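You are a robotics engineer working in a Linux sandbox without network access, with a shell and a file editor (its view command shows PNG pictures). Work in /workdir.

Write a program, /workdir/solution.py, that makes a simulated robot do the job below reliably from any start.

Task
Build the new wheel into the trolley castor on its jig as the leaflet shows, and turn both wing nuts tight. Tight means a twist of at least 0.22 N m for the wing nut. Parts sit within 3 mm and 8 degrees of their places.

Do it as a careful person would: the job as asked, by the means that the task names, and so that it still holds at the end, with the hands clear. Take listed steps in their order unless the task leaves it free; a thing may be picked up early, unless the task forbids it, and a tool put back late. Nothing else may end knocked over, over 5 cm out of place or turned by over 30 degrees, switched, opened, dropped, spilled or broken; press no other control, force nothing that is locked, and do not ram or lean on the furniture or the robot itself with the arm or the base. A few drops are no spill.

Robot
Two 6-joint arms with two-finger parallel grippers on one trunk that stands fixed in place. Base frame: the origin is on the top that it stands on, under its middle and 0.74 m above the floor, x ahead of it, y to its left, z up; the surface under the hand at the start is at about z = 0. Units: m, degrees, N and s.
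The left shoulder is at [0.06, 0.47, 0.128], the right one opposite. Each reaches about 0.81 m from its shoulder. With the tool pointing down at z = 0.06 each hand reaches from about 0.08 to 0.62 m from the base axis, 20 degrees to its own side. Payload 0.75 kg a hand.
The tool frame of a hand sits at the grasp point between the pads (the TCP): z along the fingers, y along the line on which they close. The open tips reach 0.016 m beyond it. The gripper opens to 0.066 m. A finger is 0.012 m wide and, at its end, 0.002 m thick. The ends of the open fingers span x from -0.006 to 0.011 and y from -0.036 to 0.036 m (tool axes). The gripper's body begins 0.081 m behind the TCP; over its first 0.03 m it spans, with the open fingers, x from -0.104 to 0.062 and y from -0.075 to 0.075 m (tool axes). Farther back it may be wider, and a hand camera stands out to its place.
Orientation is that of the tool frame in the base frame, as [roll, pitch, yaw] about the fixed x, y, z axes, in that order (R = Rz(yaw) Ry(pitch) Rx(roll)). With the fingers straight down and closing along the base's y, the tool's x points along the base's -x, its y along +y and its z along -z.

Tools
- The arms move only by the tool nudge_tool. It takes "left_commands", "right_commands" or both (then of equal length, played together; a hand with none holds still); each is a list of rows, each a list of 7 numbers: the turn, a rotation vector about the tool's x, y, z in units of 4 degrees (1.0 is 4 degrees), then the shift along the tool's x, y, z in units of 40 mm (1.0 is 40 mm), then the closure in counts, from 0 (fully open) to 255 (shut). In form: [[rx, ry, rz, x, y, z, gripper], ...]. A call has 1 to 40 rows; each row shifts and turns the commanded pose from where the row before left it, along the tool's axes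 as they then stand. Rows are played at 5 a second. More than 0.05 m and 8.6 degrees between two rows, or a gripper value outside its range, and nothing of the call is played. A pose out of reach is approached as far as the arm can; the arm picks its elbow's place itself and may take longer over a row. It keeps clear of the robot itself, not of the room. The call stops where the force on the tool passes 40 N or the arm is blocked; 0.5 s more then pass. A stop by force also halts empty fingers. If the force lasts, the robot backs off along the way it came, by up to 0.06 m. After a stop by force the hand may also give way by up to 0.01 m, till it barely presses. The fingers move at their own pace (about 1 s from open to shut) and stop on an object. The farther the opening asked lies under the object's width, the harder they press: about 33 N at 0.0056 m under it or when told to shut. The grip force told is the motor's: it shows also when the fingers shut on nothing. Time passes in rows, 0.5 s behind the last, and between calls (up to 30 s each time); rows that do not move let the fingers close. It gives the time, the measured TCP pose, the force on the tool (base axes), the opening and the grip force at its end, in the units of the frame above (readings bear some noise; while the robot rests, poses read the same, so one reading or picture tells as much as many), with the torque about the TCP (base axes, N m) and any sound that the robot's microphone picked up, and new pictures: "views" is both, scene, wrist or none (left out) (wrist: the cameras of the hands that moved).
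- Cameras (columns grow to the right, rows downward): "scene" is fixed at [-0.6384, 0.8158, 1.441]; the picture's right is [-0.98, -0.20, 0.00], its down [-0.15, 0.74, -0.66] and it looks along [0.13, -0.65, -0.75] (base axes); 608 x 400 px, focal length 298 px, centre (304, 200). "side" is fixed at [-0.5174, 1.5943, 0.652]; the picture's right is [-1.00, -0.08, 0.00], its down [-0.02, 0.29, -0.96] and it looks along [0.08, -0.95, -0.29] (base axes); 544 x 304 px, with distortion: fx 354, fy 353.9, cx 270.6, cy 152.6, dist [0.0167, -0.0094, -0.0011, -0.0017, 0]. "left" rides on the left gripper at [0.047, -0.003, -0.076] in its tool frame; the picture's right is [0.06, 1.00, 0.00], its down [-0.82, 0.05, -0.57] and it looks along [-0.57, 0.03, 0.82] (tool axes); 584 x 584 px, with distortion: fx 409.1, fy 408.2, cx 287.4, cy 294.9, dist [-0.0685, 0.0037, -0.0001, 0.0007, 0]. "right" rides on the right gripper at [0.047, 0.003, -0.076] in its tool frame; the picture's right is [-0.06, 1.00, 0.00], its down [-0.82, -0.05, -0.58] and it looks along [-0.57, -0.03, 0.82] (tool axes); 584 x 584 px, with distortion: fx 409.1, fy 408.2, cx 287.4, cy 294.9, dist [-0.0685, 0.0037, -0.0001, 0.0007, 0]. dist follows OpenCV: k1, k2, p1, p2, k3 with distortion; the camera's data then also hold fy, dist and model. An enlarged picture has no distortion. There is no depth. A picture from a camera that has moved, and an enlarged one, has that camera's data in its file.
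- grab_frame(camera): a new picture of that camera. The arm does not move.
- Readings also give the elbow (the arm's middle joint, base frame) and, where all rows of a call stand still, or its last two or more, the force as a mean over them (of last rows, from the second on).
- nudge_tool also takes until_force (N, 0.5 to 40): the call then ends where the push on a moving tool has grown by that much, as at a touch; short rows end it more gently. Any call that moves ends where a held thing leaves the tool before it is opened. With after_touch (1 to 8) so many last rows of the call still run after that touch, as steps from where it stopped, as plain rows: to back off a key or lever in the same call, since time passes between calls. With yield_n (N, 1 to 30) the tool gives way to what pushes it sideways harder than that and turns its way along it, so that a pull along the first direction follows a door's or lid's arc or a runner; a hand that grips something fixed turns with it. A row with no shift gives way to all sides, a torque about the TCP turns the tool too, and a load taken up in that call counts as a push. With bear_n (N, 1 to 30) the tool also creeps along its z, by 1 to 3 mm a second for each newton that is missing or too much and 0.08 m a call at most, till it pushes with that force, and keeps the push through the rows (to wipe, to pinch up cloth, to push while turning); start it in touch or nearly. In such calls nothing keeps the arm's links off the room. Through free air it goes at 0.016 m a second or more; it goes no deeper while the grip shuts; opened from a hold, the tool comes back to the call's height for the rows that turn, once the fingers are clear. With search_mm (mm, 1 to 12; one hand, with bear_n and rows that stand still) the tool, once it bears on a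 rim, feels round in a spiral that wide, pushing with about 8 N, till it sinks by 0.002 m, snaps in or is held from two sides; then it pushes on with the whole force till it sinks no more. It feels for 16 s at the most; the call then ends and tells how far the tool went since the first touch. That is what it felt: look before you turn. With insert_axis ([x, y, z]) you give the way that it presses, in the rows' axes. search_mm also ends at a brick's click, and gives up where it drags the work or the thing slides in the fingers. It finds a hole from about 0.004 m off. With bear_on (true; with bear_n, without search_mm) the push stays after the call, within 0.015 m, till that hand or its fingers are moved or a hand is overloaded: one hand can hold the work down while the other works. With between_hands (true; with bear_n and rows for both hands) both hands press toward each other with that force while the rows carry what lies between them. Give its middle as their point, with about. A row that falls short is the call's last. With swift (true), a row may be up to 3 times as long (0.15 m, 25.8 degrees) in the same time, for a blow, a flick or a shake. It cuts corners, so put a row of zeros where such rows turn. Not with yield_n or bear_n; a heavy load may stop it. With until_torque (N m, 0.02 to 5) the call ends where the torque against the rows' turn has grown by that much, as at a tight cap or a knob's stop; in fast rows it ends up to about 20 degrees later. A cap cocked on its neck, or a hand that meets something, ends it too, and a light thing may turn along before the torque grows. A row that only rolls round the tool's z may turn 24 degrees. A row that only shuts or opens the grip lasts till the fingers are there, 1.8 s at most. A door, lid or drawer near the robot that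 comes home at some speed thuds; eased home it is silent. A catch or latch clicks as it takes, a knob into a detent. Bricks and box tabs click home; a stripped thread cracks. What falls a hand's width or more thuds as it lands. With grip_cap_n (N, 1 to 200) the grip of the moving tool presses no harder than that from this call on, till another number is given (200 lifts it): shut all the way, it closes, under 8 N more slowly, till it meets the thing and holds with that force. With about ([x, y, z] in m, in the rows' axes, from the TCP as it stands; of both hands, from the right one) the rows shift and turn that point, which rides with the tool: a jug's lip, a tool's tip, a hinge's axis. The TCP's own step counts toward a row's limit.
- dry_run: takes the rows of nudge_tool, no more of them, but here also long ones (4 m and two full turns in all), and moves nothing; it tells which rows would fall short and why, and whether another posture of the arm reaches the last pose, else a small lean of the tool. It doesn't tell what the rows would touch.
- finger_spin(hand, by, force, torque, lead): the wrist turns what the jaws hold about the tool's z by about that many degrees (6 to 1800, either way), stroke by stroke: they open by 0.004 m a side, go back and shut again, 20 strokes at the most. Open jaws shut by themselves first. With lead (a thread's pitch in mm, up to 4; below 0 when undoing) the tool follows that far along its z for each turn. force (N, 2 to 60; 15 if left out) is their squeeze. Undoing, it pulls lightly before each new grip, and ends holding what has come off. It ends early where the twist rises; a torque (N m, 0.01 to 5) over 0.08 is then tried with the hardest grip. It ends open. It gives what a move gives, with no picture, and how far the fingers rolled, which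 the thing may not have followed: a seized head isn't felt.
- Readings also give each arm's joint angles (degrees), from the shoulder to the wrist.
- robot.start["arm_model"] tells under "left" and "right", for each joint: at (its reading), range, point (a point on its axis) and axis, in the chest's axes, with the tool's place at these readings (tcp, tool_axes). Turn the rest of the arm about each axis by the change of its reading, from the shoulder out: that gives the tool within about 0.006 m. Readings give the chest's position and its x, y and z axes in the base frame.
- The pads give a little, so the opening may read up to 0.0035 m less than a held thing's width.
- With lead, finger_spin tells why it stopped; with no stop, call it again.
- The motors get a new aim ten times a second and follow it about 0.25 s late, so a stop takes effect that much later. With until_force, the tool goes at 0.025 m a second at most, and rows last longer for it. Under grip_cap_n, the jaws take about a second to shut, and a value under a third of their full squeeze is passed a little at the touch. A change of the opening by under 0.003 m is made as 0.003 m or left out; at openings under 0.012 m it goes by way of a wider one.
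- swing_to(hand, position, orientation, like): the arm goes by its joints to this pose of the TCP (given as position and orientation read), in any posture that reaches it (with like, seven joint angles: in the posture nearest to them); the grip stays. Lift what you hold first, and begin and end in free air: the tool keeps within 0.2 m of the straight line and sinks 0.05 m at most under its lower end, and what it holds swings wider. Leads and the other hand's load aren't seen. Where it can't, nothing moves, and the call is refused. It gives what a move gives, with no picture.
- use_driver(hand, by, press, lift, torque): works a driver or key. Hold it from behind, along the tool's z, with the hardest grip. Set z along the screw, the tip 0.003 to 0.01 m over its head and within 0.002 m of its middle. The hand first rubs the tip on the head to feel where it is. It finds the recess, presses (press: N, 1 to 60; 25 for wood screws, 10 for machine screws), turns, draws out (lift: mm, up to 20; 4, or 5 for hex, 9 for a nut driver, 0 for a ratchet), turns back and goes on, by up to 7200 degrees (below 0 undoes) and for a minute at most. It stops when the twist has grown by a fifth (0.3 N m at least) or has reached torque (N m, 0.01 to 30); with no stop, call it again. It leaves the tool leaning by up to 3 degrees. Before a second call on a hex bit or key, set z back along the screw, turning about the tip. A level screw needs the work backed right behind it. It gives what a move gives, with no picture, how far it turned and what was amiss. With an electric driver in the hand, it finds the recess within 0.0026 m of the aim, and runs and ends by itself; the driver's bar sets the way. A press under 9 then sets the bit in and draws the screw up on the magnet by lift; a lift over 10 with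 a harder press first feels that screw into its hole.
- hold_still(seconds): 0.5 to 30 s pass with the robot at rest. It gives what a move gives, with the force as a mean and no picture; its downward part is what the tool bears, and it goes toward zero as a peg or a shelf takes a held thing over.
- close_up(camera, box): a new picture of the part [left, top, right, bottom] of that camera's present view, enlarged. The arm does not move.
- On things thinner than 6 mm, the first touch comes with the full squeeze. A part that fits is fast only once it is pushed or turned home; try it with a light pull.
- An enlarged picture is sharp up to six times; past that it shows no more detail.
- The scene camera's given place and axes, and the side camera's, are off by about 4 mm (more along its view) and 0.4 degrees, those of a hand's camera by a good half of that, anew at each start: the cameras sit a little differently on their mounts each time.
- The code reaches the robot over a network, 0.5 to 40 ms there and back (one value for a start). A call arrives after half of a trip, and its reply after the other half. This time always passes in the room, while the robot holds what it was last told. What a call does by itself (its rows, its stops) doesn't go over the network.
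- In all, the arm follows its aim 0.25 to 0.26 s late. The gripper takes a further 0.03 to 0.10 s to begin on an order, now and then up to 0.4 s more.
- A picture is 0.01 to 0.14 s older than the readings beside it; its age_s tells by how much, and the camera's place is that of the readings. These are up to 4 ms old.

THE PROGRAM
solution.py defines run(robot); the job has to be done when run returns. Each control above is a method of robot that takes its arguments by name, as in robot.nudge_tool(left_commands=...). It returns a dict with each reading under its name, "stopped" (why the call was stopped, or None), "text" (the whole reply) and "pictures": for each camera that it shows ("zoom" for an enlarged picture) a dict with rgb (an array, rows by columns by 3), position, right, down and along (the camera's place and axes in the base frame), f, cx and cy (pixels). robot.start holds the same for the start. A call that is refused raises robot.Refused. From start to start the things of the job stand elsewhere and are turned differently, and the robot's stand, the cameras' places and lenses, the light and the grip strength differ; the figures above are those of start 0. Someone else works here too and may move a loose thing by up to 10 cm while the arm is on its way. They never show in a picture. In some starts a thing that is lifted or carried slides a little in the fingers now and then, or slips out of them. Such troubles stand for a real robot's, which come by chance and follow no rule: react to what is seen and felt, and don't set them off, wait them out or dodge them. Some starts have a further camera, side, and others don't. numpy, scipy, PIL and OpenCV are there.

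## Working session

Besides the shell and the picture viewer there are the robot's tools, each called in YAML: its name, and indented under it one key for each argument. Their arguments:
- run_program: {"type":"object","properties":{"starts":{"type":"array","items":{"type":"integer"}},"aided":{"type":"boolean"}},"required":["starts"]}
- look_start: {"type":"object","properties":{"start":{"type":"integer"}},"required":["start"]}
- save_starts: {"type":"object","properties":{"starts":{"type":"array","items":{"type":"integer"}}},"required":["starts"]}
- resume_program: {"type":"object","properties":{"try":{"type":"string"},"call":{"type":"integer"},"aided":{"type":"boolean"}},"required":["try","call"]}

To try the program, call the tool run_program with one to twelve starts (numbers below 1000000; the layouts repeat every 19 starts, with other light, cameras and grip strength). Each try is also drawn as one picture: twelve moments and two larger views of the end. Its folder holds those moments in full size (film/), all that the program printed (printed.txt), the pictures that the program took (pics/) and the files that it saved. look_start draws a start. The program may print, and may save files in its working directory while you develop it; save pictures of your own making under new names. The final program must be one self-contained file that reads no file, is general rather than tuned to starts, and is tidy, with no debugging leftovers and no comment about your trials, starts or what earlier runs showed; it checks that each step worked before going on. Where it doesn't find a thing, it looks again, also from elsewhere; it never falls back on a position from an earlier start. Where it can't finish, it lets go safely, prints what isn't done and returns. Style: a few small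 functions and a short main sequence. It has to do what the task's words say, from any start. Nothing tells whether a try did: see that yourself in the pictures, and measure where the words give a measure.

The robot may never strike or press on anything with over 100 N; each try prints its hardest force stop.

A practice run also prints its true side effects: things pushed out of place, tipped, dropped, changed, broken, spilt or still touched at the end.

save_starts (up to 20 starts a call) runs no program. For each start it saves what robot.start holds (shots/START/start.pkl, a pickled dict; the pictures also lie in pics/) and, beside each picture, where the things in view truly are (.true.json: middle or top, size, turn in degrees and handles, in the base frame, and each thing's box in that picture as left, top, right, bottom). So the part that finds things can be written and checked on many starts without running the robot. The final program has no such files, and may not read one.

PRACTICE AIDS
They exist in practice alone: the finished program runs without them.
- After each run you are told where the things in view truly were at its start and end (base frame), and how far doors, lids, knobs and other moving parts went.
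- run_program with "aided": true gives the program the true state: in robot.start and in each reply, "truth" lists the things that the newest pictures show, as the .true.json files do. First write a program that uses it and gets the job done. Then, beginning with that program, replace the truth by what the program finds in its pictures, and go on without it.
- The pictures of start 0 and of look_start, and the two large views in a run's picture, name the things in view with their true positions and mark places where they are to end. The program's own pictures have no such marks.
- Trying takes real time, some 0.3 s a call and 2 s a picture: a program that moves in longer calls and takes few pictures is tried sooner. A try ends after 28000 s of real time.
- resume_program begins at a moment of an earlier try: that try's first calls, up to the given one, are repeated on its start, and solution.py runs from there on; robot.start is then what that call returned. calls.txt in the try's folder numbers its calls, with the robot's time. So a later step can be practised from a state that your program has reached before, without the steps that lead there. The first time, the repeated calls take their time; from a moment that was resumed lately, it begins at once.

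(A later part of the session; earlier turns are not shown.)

```bash
cd /workdir && wc -l src/*.py && cat src/10_base.py src/20_view.py
```

```text
   96 src/10_base.py
  206 src/20_view.py
   47 src/30_jig.py
  169 src/35_parts.py
  251 src/40_arm.py
  143 src/50_calib.py
  153 src/60_find.py
  155 src/70_handle.py
  111 src/72_fit.py
   75 src/75_nut.py
   80 src/80_steps.py
   12 src/90_main.py
 1498 total
from itertools import chain

import cv2
import numpy as np
from scipy.optimize import least_squares
from scipy.spatial.transform import Rotation

MM = 0.001
X, Y, UP = np.eye(3)
DOWN = np.diag([-1.0, 1.0, -1.0])


# ---------------------------------------------------------------- geometry

def turn(vector):
    """Rotation matrix of a rotation vector."""
    return cv2.Rodrigues(np.asarray(vector, float))[0]


def turn_of(matrix):
    """Rotation vector of a rotation matrix."""
    return Rotation.from_matrix(matrix).as_rotvec()


def about(axis, degrees):
    return turn(np.radians(degrees) * axis)


def unit(v):
    return v / np.maximum(np.linalg.norm(v, axis=-1, keepdims=True), 1e-12)


def norm(v):
    return float(np.linalg.norm(v))


def heading(v):
    return float(np.degrees(np.arctan2(v[1], v[0])))


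def wrap(degrees, period=360.0):
    return (degrees + period / 2) % period - period / 2


def align(a, b):
    """The least rotation that takes direction a to direction b."""
    axis = np.cross(a, b)
    return turn(unit(axis) * np.arctan2(norm(axis), a @ b))


class Pose:
    """A rigid transform; called with points, it carries them along."""

    def __init__(self, R=np.eye(3), t=(0, 0, 0)):
        self.R, self.t = np.array(R, float), np.array(t, float)

    def __call__(self, points):
        return np.asarray(points) @ self.R.T + self.t

    def __matmul__(self, other):
        return Pose(self.R @ other.R, self(other.t))

    def inverse(self):
        return Pose(self.R.T, -self.t @ self.R)

    def moved(self, shift):
        return Pose(self.R, self.t + shift)

    def nudged(self, step):
        return Pose(turn(step[3:]) @ self.R, self.t + step[:3])

    def step_to(self, other):
        return np.r_[other.t - self.t, turn_of(other.R @ self.R.T)]

    @property
    def axis(self):
        return self.R[:, 2]

    @property
    def yaw(self):
        return heading(self.R[:, 0])

    @property
    def tilt(self):
        return float(np.degrees(np.arccos(np.clip(self.R[2, 2], -1, 1))))


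def flat_pose(position, yaw=0.0):
    return Pose(about(UP, yaw), position)


def squared_up(matrix):
    u, _, v = np.linalg.svd(np.array(matrix, float))
    return u @ v


# ---------------------------------------------------------------- pictures

# Two convex bodies that cover a finger and its carriage (mm, tool axes, y from the pad outward).
FINGER_BODIES = (
    [(9.5, 0, 15.7), (-0.9, 0, 15.7), (9.5, 2, 15.7), (-25, 6, -50), (22, 30, -50), (22, 1, -50)],
    [(32, 2, -50), (32, 50, -50), (20, 2, -62), (20, 50, -62), (0, 3, -50)])


class View:
    """A picture, freed of distortion, and the pose of its camera.

    `warmth` and `green` tell how much a pixel's colour differs from `neutral`, that of the table.
    """

    def __init__(self, picture, camera, neutral=(0.0, 0.0)):
        rgb = picture["rgb"]
        self.camera = camera
        self.focal = np.array([picture["f"], picture.get("fy", picture["f"])])
        self.centre = np.array([picture["cx"], picture["cy"]], float)
        if "dist" in picture:
            K = np.array([[self.focal[0], 0, self.centre[0]], [0, self.focal[1], self.centre[1]], [0, 0, 1]])
            rgb = cv2.undistort(rgb, K, np.array(picture["dist"], float))
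        self.rgb = cv2.GaussianBlur(rgb.astype(np.float32), (0, 0), 0.8)
        self.tone = np.sqrt(self.rgb / max(np.percentile(self.rgb, 80), 40) + 0.03)
        red, green, blue = np.log(self.rgb + 6).transpose(2, 0, 1)
        self.warmth, self.green = red - blue - float(neutral[0]), green - (red + blue) / 2 - float(neutral[1])
        self.free = np.zeros(rgb.shape[:2], np.uint8)
        self.free[3:-3, 3:-3] = 1

    def pixels(self, points):
        local = (np.asarray(points) - self.camera.t) @ self.camera.R
        return local[..., :2] / np.maximum(local[..., 2:], 0.005) * self.focal + self.centre

    def rays(self, pixels):
        flat = (np.asarray(pixels, float) - self.centre) / self.focal
        return np.concatenate([flat, np.ones(flat.shape[:-1] + (1,))], -1) @ self.camera.R.T

    def on_plane(self, pixels, z):
        rays = self.rays(pixels)
        return self.camera.t + rays * (z - self.camera.t[2]) / np.minimum(rays[..., 2:], -1e-3)

    def scale(self, point):
        """Pixels per metre at a point."""
        return self.focal[0] / max((point - self.camera.t) @ self.camera.axis, 0.02)

    def hide(self, points, margin=1.0 * MM):
        """Leave out what the convex body round these points covers."""
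        hull = cv2.convexHull(np.clip(self.pixels(points), -2e4, 2e4).round().astype(np.int32))
        cv2.fillConvexPoly(self.free, hull, 0)
        cv2.polylines(self.free, [hull], True, 0, int(2 * margin * self.scale(points[0])) + 2)

    def hide_fingers(self, tool, opening):
        for side in (-1, 1):
            for body in FINGER_BODIES:
                self.hide(tool((np.array(body) * MM + [0, opening / 2, 0]) * [1, side, 1]))

    def sample(self, image, pixels):
        pixels = np.asarray(pixels, np.float32)
        return cv2.remap(image, pixels[..., 0], pixels[..., 1], cv2.INTER_LINEAR)

    def shows(self, points):
        return self.sample(self.free, self.pixels(points).reshape(-1, 1, 2))[:, 0] > 0


def plan_grid(centre, half, step):
    """Points of a level square round a centre: rows go along x, columns along y."""
    ticks = np.arange(-round(half / step), round(half / step) + 1) * step
    return np.stack(np.meshgrid(ticks, ticks, [0.0], indexing="ij"), -1)[:, :, 0] + centre


# ---------------------------------------------------------------- outlines and their fit
# An outline is a function of the eye's place in a thing's own frame. It returns the edges seen
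# from there as rows of point and tangent, in mm.

def line(a, b, count=None):
    a, b = np.array(a, float), np.array(b, float)
    count = count or max(3, round(norm(b - a) / 3))
    points = a + (b - a) * (np.arange(count)[:, None] + 0.5) / count
    return np.hstack([points, np.tile(unit(b - a), (count, 1))])


def circle(radius, z, x=0.0, count=None, facing=None, span=360.0):
    """A level circle, or that arc of it which faces a direction."""
    count = count or int(np.clip(radius * 5, 24, 72) * span / 360) + 1
    angles = np.radians((np.arange(count) + 0.5) / count * span - span / 2 + (0 if facing is None else heading(facing)))
    c, s, zero = np.cos(angles), np.sin(angles), np.zeros(count)
    return np.stack([x + radius * c, radius * s, z + zero, -s, c, zero], 1)


def flanks(radius, low, high, eye, x=0.0, count=6):
    """The two lines along which an upright cylinder's wall turns out of sight."""
    to_eye = eye[:2] - [x, 0]
    spread = np.degrees(np.arccos(min(radius / norm(to_eye), 0.9)))
    feet = [radius * about(UP, heading(to_eye) + side * spread)[:, 0] + [x, 0, 0] for side in (-1, 1)]
    return np.vstack([line(foot + low * UP, foot + high * UP, count) for foot in feet])


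def slab(corners, low, high, eye):
    """The level part of the silhouette of an upright prism; its corners go anticlockwise."""
    edges = []
    for a, b in zip(corners, np.roll(corners, -1, 0)):
        faces_eye = (b[1] - a[1]) * (eye[0] - a[0]) - (b[0] - a[0]) * (eye[1] - a[1]) > 0
        z = low if faces_eye else high
        edges.append(line([*a, z], [*b, z])[1:-1])
    return np.vstack(edges)


def rectangle(x0, x1, half_width):
    return np.array([(x0, -half_width), (x1, -half_width), (x1, half_width), (x0, half_width)], float)


def edge_offsets(view, pixels, normals, reach, image=None):
    """Along each normal: where the best edge lies, and how strong it is.

    With an image of one channel, only edges count at which that channel falls along the normal.
    """
    steps = np.arange(-np.ceil(reach) - 2, np.ceil(reach) + 2.1, 0.5)
    scan = pixels[:, None] + steps[:, None] * normals[:, None]
    across = normals[:, None, ::-1] * [1.2, -1.2]
    profile = sum(view.sample(view.tone if image is None else image, scan + k * across) for k in (-1, 0, 1)) / 3
    slope = profile[:, :-4] - profile[:, 4:]
    if image is None:
        slope = np.linalg.norm(slope, axis=2)
    before, middle, after = slope[:, :-2], slope[:, 1:-1], slope[:, 2:]
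    steps = steps[3:-3]
    peaks = (middle >= before) & (middle > after) & (view.sample(view.free, scan[:, 3:-3]) > 0)
    merit = np.where(peaks, np.sqrt(np.maximum(middle, 0)) * (1 - 0.6 * (steps / (reach + 1)) ** 2), 0)
    best = np.arange(len(pixels)), merit.argmax(1)
    bend = np.minimum(before[best] - 2 * middle[best] + after[best], -1e-6)
    return steps[best[1]] + 0.25 * (before[best] - after[best]) / bend, middle[best] * (merit[best] > 0)


def match_edges(view, outline, pose, reach, image=None):
    """The outline's points in sight, their normals in the picture, and the edges found there."""
    edges = outline(pose.inverse()(view.camera.t) / MM) * MM
    edges = edges[view.shows(pose(edges[:, :3]))]
    if len(edges) == 0:
        return np.zeros((0, 3)), np.zeros((0, 2)), np.zeros((0, 2)), np.zeros(0), np.zeros(0)
    pixels = view.pixels(pose(edges[:, :3]))
    normals = unit(view.pixels(pose(edges[:, :3] + 0.1 * edges[:, 3:])) - pixels)[:, ::-1] * [-1, 1]
    offsets, strength = edge_offsets(view, pixels, normals, reach, image)
    return edges[:, :3], normals, pixels + offsets[:, None] * normals, offsets, strength


def fit(views, outline, pose, reaches, doubt, images=None):
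    """Move a pose till its outline lies on the edges that the views show.

    reaches: how far to look for edges in each round (mm). doubt: how far off the given pose may
    be, as three shifts (mm) and three turns (degrees). The result also carries `support`, the
    share of the outline in sight that lies on an edge, and `seen`, the number of such points.
    """
    first, prior = pose, np.diag(1 / (np.array(doubt) * ([MM] * 3 + [np.pi / 180] * 3)) ** 2)
    for reach in reaches:
        spans = [max(reach * MM * view.scale(pose.t), 1.5) for view in views]
        matches = [match_edges(view, outline, pose, span, images and images[i])
                   for i, (view, span) in enumerate(zip(views, spans))]
        for _ in range(4):
            hessian, gradient = prior.copy(), prior @ pose.step_to(first)
            for view, span, (points, normals, found, _, strength) in zip(views, spans, matches):
                placed = pose(points)
                miss = ((found - view.pixels(placed)) * normals).sum(1)
                by_shift = np.stack([((view.pixels(placed + 1e-5 * axis) - view.pixels(placed)) * normals).sum(1)
                                     for axis in np.eye(3)], 1) / 1e-5
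                jacobian = np.hstack([by_shift, np.cross(placed - pose.t, by_shift)])
                width = max(span / 3, 0.5)
                weight = np.clip(strength / 0.06 - 0.3, 0, 1) / (1 + (miss / width) ** 2) / (2 * width) ** 2
                hessian += jacobian.T @ (weight[:, None] * jacobian)
                gradient += jacobian.T @ (weight * miss)
            pose = pose.nudged(np.linalg.solve(hessian, gradient))
    hits = []
    for i, view in enumerate(views):
        near = max(0.2 * MM * view.scale(pose.t), 0.8)
        _, _, _, offsets, strength = match_edges(view, outline, pose, 2 * near, images and images[i])
        hits += list((np.abs(offsets) < near) & (strength > 0.03))
    pose.seen, pose.support = int(np.sum(hits)), float(np.sum(hits) / max(len(hits), 12))
    pose.information = hessian - prior
    return pose


def match(view, outline, poses, half, step):
    """Shift each pose level by up to `half` to where its outline fits best; the best `score` comes first."""
    centre = np.mean([pose.t for pose in poses], 0)
    stencils = []
    for pose in poses:
        edges = outline(pose.inverse()(view.camera.t) / MM) * MM
        points, ahead = (view.on_plane(view.pixels(pose(edges[:, :3] + k * edges[:, 3:])), centre[2]) for k in (0, 0.1))
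        stencils.append((np.round((points - centre)[:, :2] / step).astype(int), unit((ahead - points)[:, :2])))
    rim, size = max(np.abs(cells).max() for cells, _ in stencils), 2 * round(half / step) + 1
    pixels = view.pixels(plan_grid(centre, (size // 2 + rim) * step, step))
    spread = 0.5 * step * view.scale(centre)
    plan = view.sample(cv2.GaussianBlur(view.tone, (0, 0), spread) if spread > 0.8 else view.tone, pixels)
    gx, gy = (cv2.Sobel(plan, cv2.CV_32F, 1 - axis, axis) / 8 for axis in (1, 0))
    power = (gx * gx + gy * gy).sum(2) + 0.012 ** 2
    free = cv2.erode(view.sample(view.free, pixels), np.ones((3, 3)))
    across, slant = (gy * gy - gx * gx).sum(2) / power * free, (-2 * gx * gy).sum(2) / power * free
    found = []
    for pose, (cells, tangents) in zip(poses, stencils):
        score = np.zeros((size, size), np.float32)
        for (i, j), (c, s) in zip(cells + rim, tangents.tolist()):
            score += (c * c - s * s) * across[i:i + size, j:j + size] + 2 * c * s * slant[i:i + size, j:j + size]
        at = np.unravel_index(score.argmax(), score.shape)
        found.append(pose.moved(np.r_[np.array(at) - size // 2, 0] * step))
        found[-1].score = score[at] / len(cells)
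    return sorted(found, key=lambda pose: -pose.score)
```

```bash
cd /workdir && cat src/30_jig.py src/35_parts.py
```

```text
# ---------------------------------------------------------------- the jig

AXLE, STUD, TIP = -60.0, 10.0, 82.0


def jig_base(eye):
    return slab(rectangle(-109.7, 109.7, 49.7), 0.3, 12.0, eye)


def jig_outline(eye):
    edges = [jig_base(eye), circle(3, TIP, AXLE), circle(3, TIP, STUD)]
    edges.append(line((-69, -17.8, 22.2 if eye[1] < -18 else 24), (-20, -17.8, 22.2 if eye[1] < -18 else 24)))
    edges.append(line((-69, 17.8, 22.2 if eye[1] > 18 else 24), (-20, 17.8, 22.2 if eye[1] > 18 else 24)))
    if np.hypot(eye[0] - AXLE, eye[1]) > 40:
        edges.append(flanks(3.87, 40, 64, eye, AXLE))
    return np.vstack(edges)


def blueness(view):
    return np.clip(-view.warmth, 0.15, 0.6) * 1.6


def jig_guess(view):
    """Where a blue slab of the jig's size lies best in the view."""
    step = 4 * MM
    grid = plan_grid(np.array([0.25, view.camera.t[1], 12 * MM]), 0.32, step)
    pixels = view.pixels(grid)
    blue = view.sample(view.free * ((view.warmth < -0.42) * 2 - 1).astype(np.float32), pixels)
    spots = plan_grid(np.zeros(3), 0.14, step) / MM
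    best = (0, None)
    for yaw in range(0, 180, 4):
        x, y, _ = np.abs(spots @ about(UP, yaw)).transpose(2, 0, 1)
        beyond = np.maximum(x - 110, y - 50)
        pattern = (beyond < -2) * ((y > 22) | (x > 85)) * 1.0 - 0.7 * (beyond > 4) * (beyond < 20)
        score = cv2.filter2D(blue, -1, pattern.astype(np.float32), borderType=cv2.BORDER_CONSTANT)
        at = np.unravel_index(score.argmax(), score.shape)
        if score[at] > best[0]:
            best = (score[at], flat_pose(grid[at] * [1, 1, 0], yaw))
    return best[1]


def fit_jig(views, pose, rough=True):
    if rough:
        pose = fit(views[:1], jig_base, pose, (14, 9, 5, 2.5), (20, 20, 10, 5, 5, 10), [blueness(views[0])])
    return fit(views, jig_outline, pose, (2.5, 1.5, 0.8, 0.5), (8, 8, 5, 3, 3, 3))


# ---------------------------------------------------------------- the parts
# Each part's own frame stands in the middle of its foot, with z up its bore.

WING = np.array([(8.8, 2.1), (11.7, 2.1), (18.8, 12.3), (17.4, 17.6), (15.6, 18.9), (12.3, 18.9), (10.3, 17.6), (6.5, 9.8)])
HOLES = 35.0        # from the side plate's lug to either hole; its x points to the stud's hole


def tube(eye, radius, height, rings):
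    """A round body: the rings on the face that is seen, its wall's flanks, and its other end."""
    flip = eye[2] < height / 2
    side, rise = norm(eye[:2]), (-eye[2] if flip else eye[2] - height)
    span = 2 * np.degrees(np.arccos(min(radius / side, 1)))
    wall = height * (side - radius) / norm(eye)
    edges = [circle(ring, height) for ring in rings] if rise > 0 else [circle(radius - 0.4, height, facing=eye, span=span)]
    if wall > 2.5:
        edges += [circle(radius - 0.3, 0.2, facing=eye, span=span), flanks(radius, 0.8, height - 0.8, eye, count=int(wall / 1.3))]
    edges = np.vstack(edges)
    if flip:
        edges[:, 2] = height - edges[:, 2]
    return edges


def guard_outline(eye):
    return np.vstack([circle(28.9, 4.8), circle(8.2, 6.0), circle(4.2, 5.7)])


def bearing_outline(eye):
    return tube(eye, 10.95, 7.0, (9.52, 6.22))


def spacer_outline(eye):
    return tube(eye, 6.95, 12.0, (6.41, 4.95))


def washer_outline(eye):
    return tube(eye, 11.0, 2.0, (10.6, 4.72))


def wheel_outline(eye):
    return np.vstack([circle(ring, 26.0) for ring in (38.83, 35.19, 15.65, 12.3)])


def plate_outline(eye):
    edges = [line((-44, y, 3), (44, y, 3)) for y in (-18.1, 18.1)] + [line((x, -10, 3), (x, 10, 3)) for x in (-53, 47.8)]
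    edges += [circle(4.45, 3.0, x) for x in (-HOLES, HOLES)] + [slab(rectangle(-11.3, 11.3, 7.8), 11.6, 11.6, eye)]
    return np.vstack(edges)


def inside_nut(points):
    x, y, z = np.moveaxis(points, -1, 0)
    inside = (np.abs(y) < 1.7) & (np.abs(x) > 6.5)
    for a, b in zip(WING[:-1], WING[1:]):
        inside &= (b[0] - a[0]) * (z - a[1]) - (b[1] - a[1]) * (np.abs(x) - a[0]) > 0.3 * norm(b - a)
    return inside | (np.hypot(x, y) < 8.3) & (np.hypot(x, y) > 5.2) & (np.abs(z - 4.5) < 4.1)


def nut_outline(eye):
    edges = [tube(eye, 8.9, 9.0, (8.57, 4.93))]
    for a, b in zip(WING[:-1], WING[1:]):
        for side in (-1, 1):
            wall_seen = (b[1] - a[1]) * (side * eye[0] - a[0]) - (b[0] - a[0]) * (eye[2] - a[1]) > 0
            for y in (-1.9, 1.9):
                if wall_seen or y * (eye[1] - y) > 0:
                    edges.append(line((side * a[0], y, a[1]), (side * b[0], y, b[1]), max(1, round(norm(b - a) / 1.6))))
    edges = np.vstack(edges)
    rays = edges[:, None, :3] + np.arange(1, 25, 1.2)[:, None] * unit(eye - edges[:, None, :3])
    return edges[~inside_nut(rays).any(1)]


def is_steel(view):
    return (view.warmth < -0.09) & (view.warmth > -0.42) | (view.rgb.min(2) > 235)


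def is_red(view):
    return (view.warmth > 0.3) & (view.green < -0.15)


def is_brass(view):
    return (view.warmth > 0.28) & (view.green > 0.1)


class Kind:
    """What is known of one kind of part (mm)."""

    def __init__(self, name, outline, colour, size, grip, face, level, turns=((0, 0),), yaws=range(0, 360, 15)):
        self.name, self.outline, self.colour = name, outline, colour
        self.radius, self.height = np.array(size) * MM
        self.middle = UP * self.height / 2
        self.grain = min(self.radius, 14 * MM + self.radius / 5) / 22     # the step of a search for it
        self.width, self.hold, self.rim = np.array(grip) * MM   # fingers: opening, ends over its foot, opening to press it
        self.yaws = yaws                # the ways in which the hand can stand to it
        self.face = face * MM           # points of its surface that show its colour
        self.level = level * MM         # about how high its foot lies in store
        self.turns = [about(UP, yaw) @ about(X, tilt) for yaw, tilt in turns]     # the ways in which it can lie

    def hull(self, pose):
        """Points round the whole of the part."""
        if self.outline is plate_outline:
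            return pose(np.array([(x, y, z) for x in (-53, 48) for y in (-18, 18) for z in (0, 6)]) * MM)
        return pose(np.vstack([circle(self.radius / MM, z, count=16)[:, :3] for z in (0, self.height / MM)]) * MM)


def all_round(tilt, period, step):
    return [(yaw, tilt) for yaw in range(0, period, step)]


GUARD = Kind("thread guard", guard_outline, is_red, (29, 6), (58, 0.5, 13), circle(20, 5)[:, :3], 10)
BEARING = Kind("bearing", bearing_outline, is_steel, (11, 7), (22, 2.0, 16), circle(8, 7)[:, :3], 10)
SPACER = Kind("brass spacer", spacer_outline, is_brass, (7, 12), (14, 4, 10.5), np.vstack([circle(6, z)[:, :3] for z in (2, 6, 10)]), 4,
              [(0, 0)] + all_round(90, 180, 12))
WHEEL = Kind("wheel", wheel_outline, is_steel, (48, 26), (31.4, 19, 26), circle(37, 25)[:, :3], 10)
PLATE = Kind("side plate", plate_outline, is_steel, (53, 12), (16, 5, 8), np.vstack([line((-45, y, 3), (45, y, 3))[:, :3] for y in (-13, 13)]), 14,
             all_round(0, 360, 5), (0, 180))
WASHER = Kind("washer", washer_outline, is_steel, (11, 2), (22, -1.5, 14), circle(8, 2)[:, :3], 12)
NUT = Kind("wing nut", nut_outline, is_steel, (19, 20), (37.6, 10.5, 0), np.vstack([circle(6.5, 6)[:, :3], line((10, 0, 8), (15, 0, 17), 8)[:, :3], line((-10, 0, 8), (-15, 0, 17), 8)[:, :3]]), 3,
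           all_round(0, 180, 10) + all_round(90, 360, 12) + all_round(122, 360, 12) + all_round(150, 360, 12), (90, 270))


def refine(view, kind, pose, start=1.0, doubt=(10, 10, 10, 6, 6, 10)):
    """Fit a part's pose closely."""
    pixel = 1 / (MM * view.scale(pose.t))
    size = start * kind.radius / MM / 12
    return fit([view], kind.outline, pose, [max(size * k, 2 * pixel, 0.25) for k in (1.5, 1, 0.6, 0.35, 0.2)], doubt)


def has_colour(view, kind, pose):
    face = pose(kind.face)
    face = face[view.shows(face)]
    return len(face) >= 5 and view.sample(kind.colour(view).astype(np.float32), view.pixels(face)[:, None]).mean() > 0.6


def home_in(view, kind, pose, half):
    """The best fit of a part that lies about as in a pose, but up to `half` aside and a little nearer or farther."""
    sight = pose(kind.middle) - view.camera.t
    poses = [pose.moved(share * sight) for share in np.linspace(-0.075, 0.075, 7)]
    step = max(kind.grain / 2, 0.8 / view.scale(pose.t))
    starts = match(view, kind.outline, poses, half, step)[:3]
    return max((refine(view, kind, start, 0.5) for start in starts), key=merit)


def merit(pose):
    return pose.support * min(pose.seen / 40, 1)


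def recognise(view, kind, point, half, closely=False):
    """The best pose for a part whose middle is seen within `half` of a point, or None."""
    poses = [Pose(R, point - R @ kind.middle) for R in kind.turns]
    ranked = match(view, kind.outline, poses, half, max(kind.grain, 0.8 / view.scale(point)))
    ranked = [pose for pose in ranked[:4] if pose.score > 0.75 * ranked[0].score]
    fits = [refine(view, kind, pose) for pose in ranked]
    if closely:
        fits += [home_in(view, kind, pose, 3 * MM) for pose in ranked] + [home_in(view, kind, poses[0], half)]
    return max((pose for pose in fits if has_colour(view, kind, pose)), key=merit, default=None)


def blobs(view, kind):
    """Places on the table where there is a patch of the part's colour and size."""
    step = 2 * MM
    grid = plan_grid(np.r_[view.camera.t[:2], kind.level + kind.height / 2], 0.36, step)
    pixels = view.pixels(grid)
    near = (norm(view.camera.t[2]) * 1.0 > np.linalg.norm((grid - view.camera.t)[..., :2], axis=2)) & (grid[..., 0] < 0.43)
    colour = view.sample((kind.colour(view) * view.free).astype(np.float32), pixels) * near
    width = min(kind.radius, 0.008 + kind.radius / 2) / step
    inner, outer = (cv2.GaussianBlur(colour, (0, 0), k * width) for k in (0.6, 1.6))
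    score = inner - outer
    peaks = np.argwhere((score == cv2.dilate(score, np.ones((7, 7)))) & (score > 0.1))
    return [grid[tuple(at)] for at in sorted(peaks, key=lambda at: -score[tuple(at)])[:14]]
```

```bash
cd /workdir && cat src/40_arm.py src/50_calib.py
```

```text
# ---------------------------------------------------------------- the arms

OPENING = 66.0 * MM
PAD = np.array([2.0, 0.0, 12.0]) * MM     # the middle of the pads' ends, in the tool frame
FINGER_END = 15.7 * MM


class Trouble(Exception):
    """A step did not work, but can be tried again."""


class Stuck(Exception):
    """The job cannot be finished."""


def finger_outline(opening):
    """The edges of both fingers, each with the finger on the same hand of its tangent."""
    edges = [((8.4, 0, 15.7), (-2.0, 0, 15.7), 8), ((-2.0, 0, 15.7), (-18.6, 4.6, -30), 24),
             ((13.0, 13.1, -10), (7.9, 2.1, 15.7), 20)]
    rows = []
    for side in (-1, 1):
        for a, b, count in edges:
            ends = [(np.array(end) + [0, opening / MM / 2, 0]) * [1, side, 1] for end in (a, b)]
            rows.append(line(*ends[::side], count + 2)[1:-1])
    return lambda eye: np.vstack(rows)


def picture_camera(picture):
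    axes = np.stack([picture["right"], picture["down"], picture["along"]], 1)
    return Pose(squared_up(axes), picture["position"])


class Arm:
    """One arm. Its poses are true ones: the joints' offsets and friction are allowed for here."""

    JOINTS = [0, 1, 3, 4, 5, 6]

    def __init__(self, robot, name):
        self.robot, self.name = robot, name
        start = robot.start
        model, chest = start["arm_model"][name], np.array(start["chest position"])
        self.home_angles = np.radians(model["at"])[self.JOINTS]
        self.limits = np.radians(model["range"])[self.JOINTS]
        self.points = np.array(model["point"])[self.JOINTS] + chest
        self.axes = unit(np.array(model["axis"])[self.JOINTS])
        self.home = Pose(squared_up(np.transpose(model["tool_axes"])), model["tcp"] + chest)
        self.shoulder = self.points[1]
        self.side = np.sign(self.shoulder[1])
        self.offsets = np.zeros(6)      # true joint angles less read ones
        self.lag = np.zeros(6)          # commanded joint angles less read ones
        self.closure = 0.0
        self.neutral = np.zeros(2)
        self.read(start)
        self.mount = self.tool.inverse() @ picture_camera(start["pictures"][name])

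    # kinematics

    def chain(self, angles):
        """The tool's pose and its Jacobian."""
        R, t, points, axes = np.eye(3), np.zeros(3), [], []
        for point, axis, angle in zip(self.points, self.axes, angles - self.home_angles):
            points.append(R @ point + t)
            axes.append(R @ axis)
            R = R @ turn(axis * angle)
            t = points[-1] - R @ point
        pose = Pose(R, t) @ self.home
        return pose, np.vstack([np.cross(axes, pose.t - points).T, np.transpose(axes)])

    def solve(self, pose, angles):
        """The joint angles near the given ones for a pose, and by how much they miss it."""
        for _ in range(30):
            reached, jacobian = self.chain(angles)
            miss = reached.step_to(pose)
            if norm(miss) < 1e-5:
                break
            step = np.linalg.solve(jacobian.T @ jacobian + 1e-5 * np.eye(6), jacobian.T @ miss)
            angles = angles + step * min(1, 0.4 / np.abs(step).max())
        return angles, norm(miss)

    def posture(self, pose):
        """The read joint angles for a true pose, or None where it is not well within reach."""
        outward = pose.t - 0.2 * pose.axis - self.shoulder
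        if norm(outward) > 0.598:
            return None
        angles = np.radians([-self.side * heading(outward), 10, 80, 0, 85, 0])
        across = self.chain(angles)[0].R.T @ pose.R[:, 0]
        angles[5] = np.radians(heading(across)) * np.sign(self.axes[5] @ self.home.axis)
        angles, miss = self.solve(pose, angles)
        angles = np.radians(wrap(np.degrees(angles - self.offsets)))
        margin = np.radians([5, 4, 10, 70, 4, 4])
        inside = np.all(angles > self.limits[:, 0] + margin) and np.all(angles < self.limits[:, 1] - margin)
        return angles if miss < 1e-3 and inside and angles[4] > 0.25 else None

    def read(self, reply):
        self.reply = reply
        rotation = Rotation.from_euler("xyz", reply[f"{self.name}_orientation"], degrees=True).as_matrix()
        angles = np.radians(reply[f"{self.name}_joint angles"])[self.JOINTS]
        self.angles = self.solve(Pose(rotation, reply[f"{self.name}_position"]), angles)[0]
        self.opening = reply[f"{self.name}_grip_width"]
        self.force = np.array(reply[f"{self.name}_contact_force"])
        self.torque = np.array(reply[f"{self.name}_wrist_torque"])

    @property
    def tool(self):
        return self.chain(self.angles + self.offsets)[0]

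    @property
    def wrist(self):
        """The last joint's angle; it grows as the tool turns about its z."""
        return float(np.degrees(self.angles[5]) * np.sign(self.axes[5] @ self.home.axis))

    @property
    def holding(self):
        return self.closure > 250 and self.opening > 5 * MM

    def distance(self, point):
        return norm((point - self.shoulder)[:2])

    # motion

    def play(self, angles):
        """How far each joint's command has to lead for the joint to move at all."""
        return np.radians([0.15, 1.5 * self.distance(self.chain(angles)[0].t), 0.28, 0.1, 0.08, 0.03])

    def follow(self, path, **options):
        """Lead the joints through these read angles, a row for each."""
        before, lag = self.angles, self.lag
        command, rows = self.chain(before + lag)[0], []
        for angles in path:
            play = self.play(angles)
            lag = np.clip(lag + 20 * (angles - before), -play, play)
            target = self.chain(angles + lag)[0]
            step = command.inverse() @ target
            rows.append([*(np.degrees(turn_of(step.R)) / 4), *(step.t / 0.04), self.closure])
            before, command = angles, target
        origin = self.angles
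        self.send(rows, **options)
        moved = self.angles - origin
        trailing = (np.abs(moved) > play + 0.003) & (len(path) < 3)
        lag = np.where(trailing, np.sign(moved) * play, np.clip(before + lag - self.angles, -play, play))
        self.lag = 0 * lag if self.reply["stopped"] else lag

    def send(self, rows, **options):
        rows = [[float(value) for value in row] for row in rows]
        self.read(self.robot.nudge_tool(**{f"{self.name}_commands": rows}, views="none", **options))
        if self.reply["stopped"]:  # dev
            note("STOPPED", why=self.reply["stopped"])  # dev

    def glide(self, pose, pace=30 * MM, **options):
        """Go straight to a pose, by `pace` a row at the most. Tells whether nothing stopped the arm."""
        goal, start = self.posture(pose), self.tool
        if goal is None:
            raise Trouble(f"the {self.name} arm cannot reach {pose.t.round(3)}")
        origin, swing = self.angles, np.degrees(np.abs(goal - self.angles))
        count = max(norm(pose.t - start.t) / pace, (swing[0] + swing[5]) / 6.0, swing[1:5].sum() / 12.0, swing[3:5].sum() / 6)
        if count > 3:
            shares = np.linspace(0, 1, int(np.ceil(count * 1.3)) + 2)[1:]
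            shares = shares - 0.3 * np.sin(2 * np.pi * shares) / (2 * np.pi)
        else:
            shares = np.linspace(0, 1, int(np.ceil(count + 1e-6)) + 1)[1:]
        path = []
        for share in shares:
            between = origin + share * (goal - origin) + self.offsets
            target = Pose(self.chain(between)[0].R, start.t + share * (pose.t - start.t))
            path.append(self.solve(target, between)[0] - self.offsets)
        for first in range(0, len(path), 40):
            self.follow(path[first:first + 40], **options)
            if self.reply["stopped"]:
                return False
        return True

    def raised(self, pose, point, rise):
        """The pose from which `settle` comes down by `rise` to a pose."""
        out = (pose(point) - self.shoulder) * [1, 1, 0]
        R = turn(0.75 * rise * np.cross(out, UP) / (out @ out)) @ pose.R
        return Pose(R, pose(point) + rise * UP - R @ point)

    def settle(self, pose, point=PAD, across=0.5 * MM, guided=-np.inf, stride=2.5 * MM, patience=3):
        """Bring a point of the tool over its place in a pose and down to it. Returns how far above it stays.

        Only the shoulder lowers it and only light joints steer it, so that a touch does not push it aside.
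        It waits to be centred before it sinks to the height `guided`, and below that it is no longer steered.
        It gives up after `patience` strides without headway.
        """
        stalls = rounds = 0
        while True:
            tool, jacobian = self.chain(self.angles + self.offsets)
            miss = np.r_[pose(point) - tool(point), tool.step_to(pose)[3:]]
            high, aside, over = -miss[2], norm(miss[:2]), tool(point)[2] - guided
            steered = over > 0
            there = high < 0.7 * MM or stalls >= patience
            sinking = not there and not (steered and over < 9 * MM and aside > across + over / 20 and rounds < 6)
            rounds += not sinking
            note("settle", miss=miss, force=self.force)  # dev
            if there and (not steered or aside < across or rounds > 3):
                return high
            miss *= (0.65 if aside < MM else 0.85) * steered
            miss[2] = -min(high, stride) * sinking
            jacobian[:3] += np.cross(jacobian[3:].T, tool.R @ point).T
            joints = [3, 4, 5] + [1] * bool(sinking) + [0] * bool(abs(miss[3:] @ jacobian[3:, 3]) > 0.009)
            weights = np.array([1, 1, 1 if sinking else 0, 0.01, 0.01, 0.01])
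            step = np.zeros(6)
            step[joints] = np.linalg.lstsq(weights[:, None] * jacobian[:, joints], weights * miss, rcond=None)[0]
            self.follow([self.angles + step * min(1, 0.03 / max(np.abs(step).max(), 1e-9))])
            if sinking:
                stalls = stalls + 1 if self.tool(point)[2] - tool(point)[2] > 0.3 * miss[2] else 0

    def spread(self, opening):
        """Let the fingers go to this opening during the next move."""
        self.closure = float(np.clip(255 * (1 - opening / OPENING), 0, 255))

    def grip(self, opening, **options):
        self.spread(opening)
        self.send([[0] * 6 + [self.closure]], **options)

    # sight

    def view_of(self, picture):
        view = View(picture, self.tool @ self.mount, self.neutral)
        view.hide_fingers(self.tool, self.opening)
        return view

    def look(self):
        return self.view_of(self.robot.grab_frame(camera=self.name)["pictures"][self.name])

    def look_closely(self, point, width):
        """An enlarged picture of what lies within `width` round a point."""
        lens = self.robot.start["pictures"][self.name]
        local = (self.tool @ self.mount).inverse()(point)
        flat, size = local[:2] / local[2], min(lens["rgb"].shape[:2])
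        middle = flat * (1 + lens["dist"][0] * (flat @ flat)) * lens["f"] + [lens["cx"], lens["cy"]]
        half = int(np.clip(width * lens["f"] / local[2], size / 6, size - 2) / 2)
        column, row = (int(value) for value in np.clip(middle, half, size - 1 - half))
        box = [column - half, row - half, column + half, row + half]
        return self.view_of(self.robot.close_up(camera=self.name, box=box)["pictures"]["zoom"])

    def find_mount(self):
        """Correct the camera's place on the hand by where it sees the fingers, and its colours by the table."""
        picture = self.robot.grab_frame(camera=self.name)["pictures"][self.name]
        view = self.view_of(picture)
        spots = plan_grid(self.tool.t * [1, 1, 0] + 0.1 * X, 0.2, 0.01).reshape(-1, 3)
        pixels = view.pixels(spots[view.shows(spots)])[:, None]
        self.neutral += [np.median(view.sample(colour, pixels)) for colour in (view.warmth, view.green)]
        view = View(picture, self.mount)
        darkness = -np.log(view.rgb.max(2) + 25) / 2
        fingers = fit([view], finger_outline(self.opening), Pose(), (6, 4, 2, 1, 0.5, 0.4), (3, 3, 3, .01, .01, .01), [darkness])
        if fingers.support > 0.6:
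            self.mount = fingers.inverse() @ self.mount
        return fingers.support > 0.6


# ---------------------------------------------------------------- getting one's bearings

SAFE = 0.135        # the height of the tool on its ways


def hand_axes(yaw, pitch=0.0, roll=0.0):
    """Fingers down, with the camera looking toward `yaw`; a positive pitch makes it look steeper."""
    return about(UP, yaw) @ about(Y, pitch) @ about(X, roll) @ DOWN


def viewpoint(arm, point, distance, axes, slant=23.0):
    """The tool's pose from which its camera sees a point at a distance, `slant` off the fingers' line."""
    return Pose(axes, point - axes @ (arm.mount.t + distance * about(Y, -slant)[:, 2]))


def outward(arm, point):
    return heading(point - arm.shoulder)


def lifted(arm, pose, height):
    """The pose at a height or above it, drawn in toward the shoulder as far as that takes."""
    inward = unit((arm.shoulder - pose.t) * [1, 1, 0])
    for step in range(0, 60, 4):
        above = pose.moved(UP * max(height - pose.t[2], 0) + inward * step * MM)
        if arm.posture(above) is not None:
            break
    return above


def go(arm, pose, pace=30 * MM):
    if not arm.glide(pose, pace):
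        raise Trouble(f"the {arm.name} arm was {arm.reply['stopped']}")


def rise(arm, height, pace=30 * MM):
    """Lift the hand straight up. After pressing, the first move may only take the load off."""
    here = arm.tool
    for _ in range(3):
        if arm.tool.t[2] < height - 7 * MM:
            go(arm, lifted(arm, here, height), pace)


def travel(arm, pose):
    """Go to a pose over the top of everything."""
    way = arm.tool.step_to(pose)
    if norm(way[:2]) > 12 * MM or norm(way[3:]) > 0.2:
        rise(arm, SAFE)
        if pose.t[2] < SAFE:
            go(arm, lifted(arm, pose, SAFE))
    go(arm, pose)


def park(arm):
    place = np.array([0.22, arm.side * 0.40, 0.19])
    travel(arm, Pose(hand_axes(0, 10), place))


def sight_jig(arm, guess=None):
    """The jig's pose as this arm's camera sees it now, or None."""
    view = arm.look()
    guesses = [guess] if guess else []
    rough = jig_guess(view)
    if rough:
        guesses += [rough, flat_pose(rough.t, rough.yaw + 180)]
    best = None
    for pose in guesses:
        pose = fit_jig([view], pose)
        if pose.seen > 90 and pose.support > (best.support if best else 0.72):
            best = pose
        if best and best.support > 0.85:
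            break
    return best


def adjust(arms, sightings, jig):
    """Fit the joints' offsets, the cameras' mounts and the jig's place to all sightings of the jig."""
    doubt = np.r_[np.radians([1.5, 1, 1, 4, 2, 3]), [0.25 * MM] * 3, np.radians([0.2] * 3)]

    def unpack(values):
        bodies = {}
        for arm, own in zip(arms, values[3:].reshape(-1, 12) * doubt):
            bodies[arm] = own[:6], Pose(t=PAD + own[6:9]) @ Pose(turn(own[9:])) @ Pose(t=-PAD) @ arm.first_mount
        return flat_pose(jig.t * [1, 1, 0] + [values[0] * MM, values[1] * MM, 0], jig.yaw + values[2]), bodies

    def misses(values):
        place, bodies = unpack(values)
        rows = [values[3:]]
        for arm, angles, seen, weight in sightings:
            offsets, mount = bodies[arm]
            rows.append(weight @ place.step_to(arm.chain(angles + offsets)[0] @ mount @ seen))
        return np.concatenate(rows)

    values = least_squares(misses, np.zeros(3 + 12 * len(arms))).x
    jig, bodies = unpack(least_squares(misses, values, loss="soft_l1", f_scale=2).x)
    for arm in arms:
        arm.offsets, arm.mount = bodies[arm]
    return jig


def get_bearings(arms):
    """Find the jig, and learn from several views of it where each arm truly is."""
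    noise = np.diag(np.r_[[0.25 * MM] * 3, np.radians([0.08] * 3)] ** 2)
    sightings, jig = [], None

    def note(arm, guess):
        pose = sight_jig(arm, guess)
        if pose is None:
            return guess
        spread = np.linalg.inv(pose.information + np.eye(6)) + noise
        weight = np.linalg.cholesky(np.linalg.inv(spread)).T
        sightings.append((arm, arm.angles, (arm.tool @ arm.mount).inverse() @ pose, weight))
        return adjust(arms, sightings, guess or pose)

    for arm in arms:
        park(arm)
        if not arm.find_mount():
            travel(arm, arm.tool.moved([0.08, 0, 0]))
            arm.find_mount()
        arm.first_mount = arm.mount
    for arm in arms:
        for y in (0.03, 0.14, -0.06):
            if jig is None:
                spot = np.array([0.24, arm.side * y, 0.02])
                pose = viewpoint(arm, spot, 0.30, hand_axes(outward(arm, spot)), 27)
                if arm.posture(pose) is not None:
                    travel(arm, pose)
                    jig = note(arm, None)
        for yaw, pitch, roll in ((0, 0, 0), (-60, 5, 0), (0, 0, 15), (60, 5, 0), (130, 5, 0), (0, 0, -15), (0, -10, 0)):
            if jig is not None:
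                spot = jig([0, 0, 0.02])
                axes = hand_axes(outward(arm, spot) - arm.side * yaw, pitch, roll)
                pose = viewpoint(arm, spot, 0.235, axes)
                inward = unit((arm.shoulder - spot) * [1, 1, 0])
                options = [pose.moved(inward * step) for step in (0, 0.03, 0.06)]
                for pose in [pose for pose in options if arm.posture(pose) is not None][:1]:
                    travel(arm, pose)
                    jig = note(arm, jig)
        park(arm)
    if jig is None:
        raise Trouble("the jig was not found")
    return jig
```

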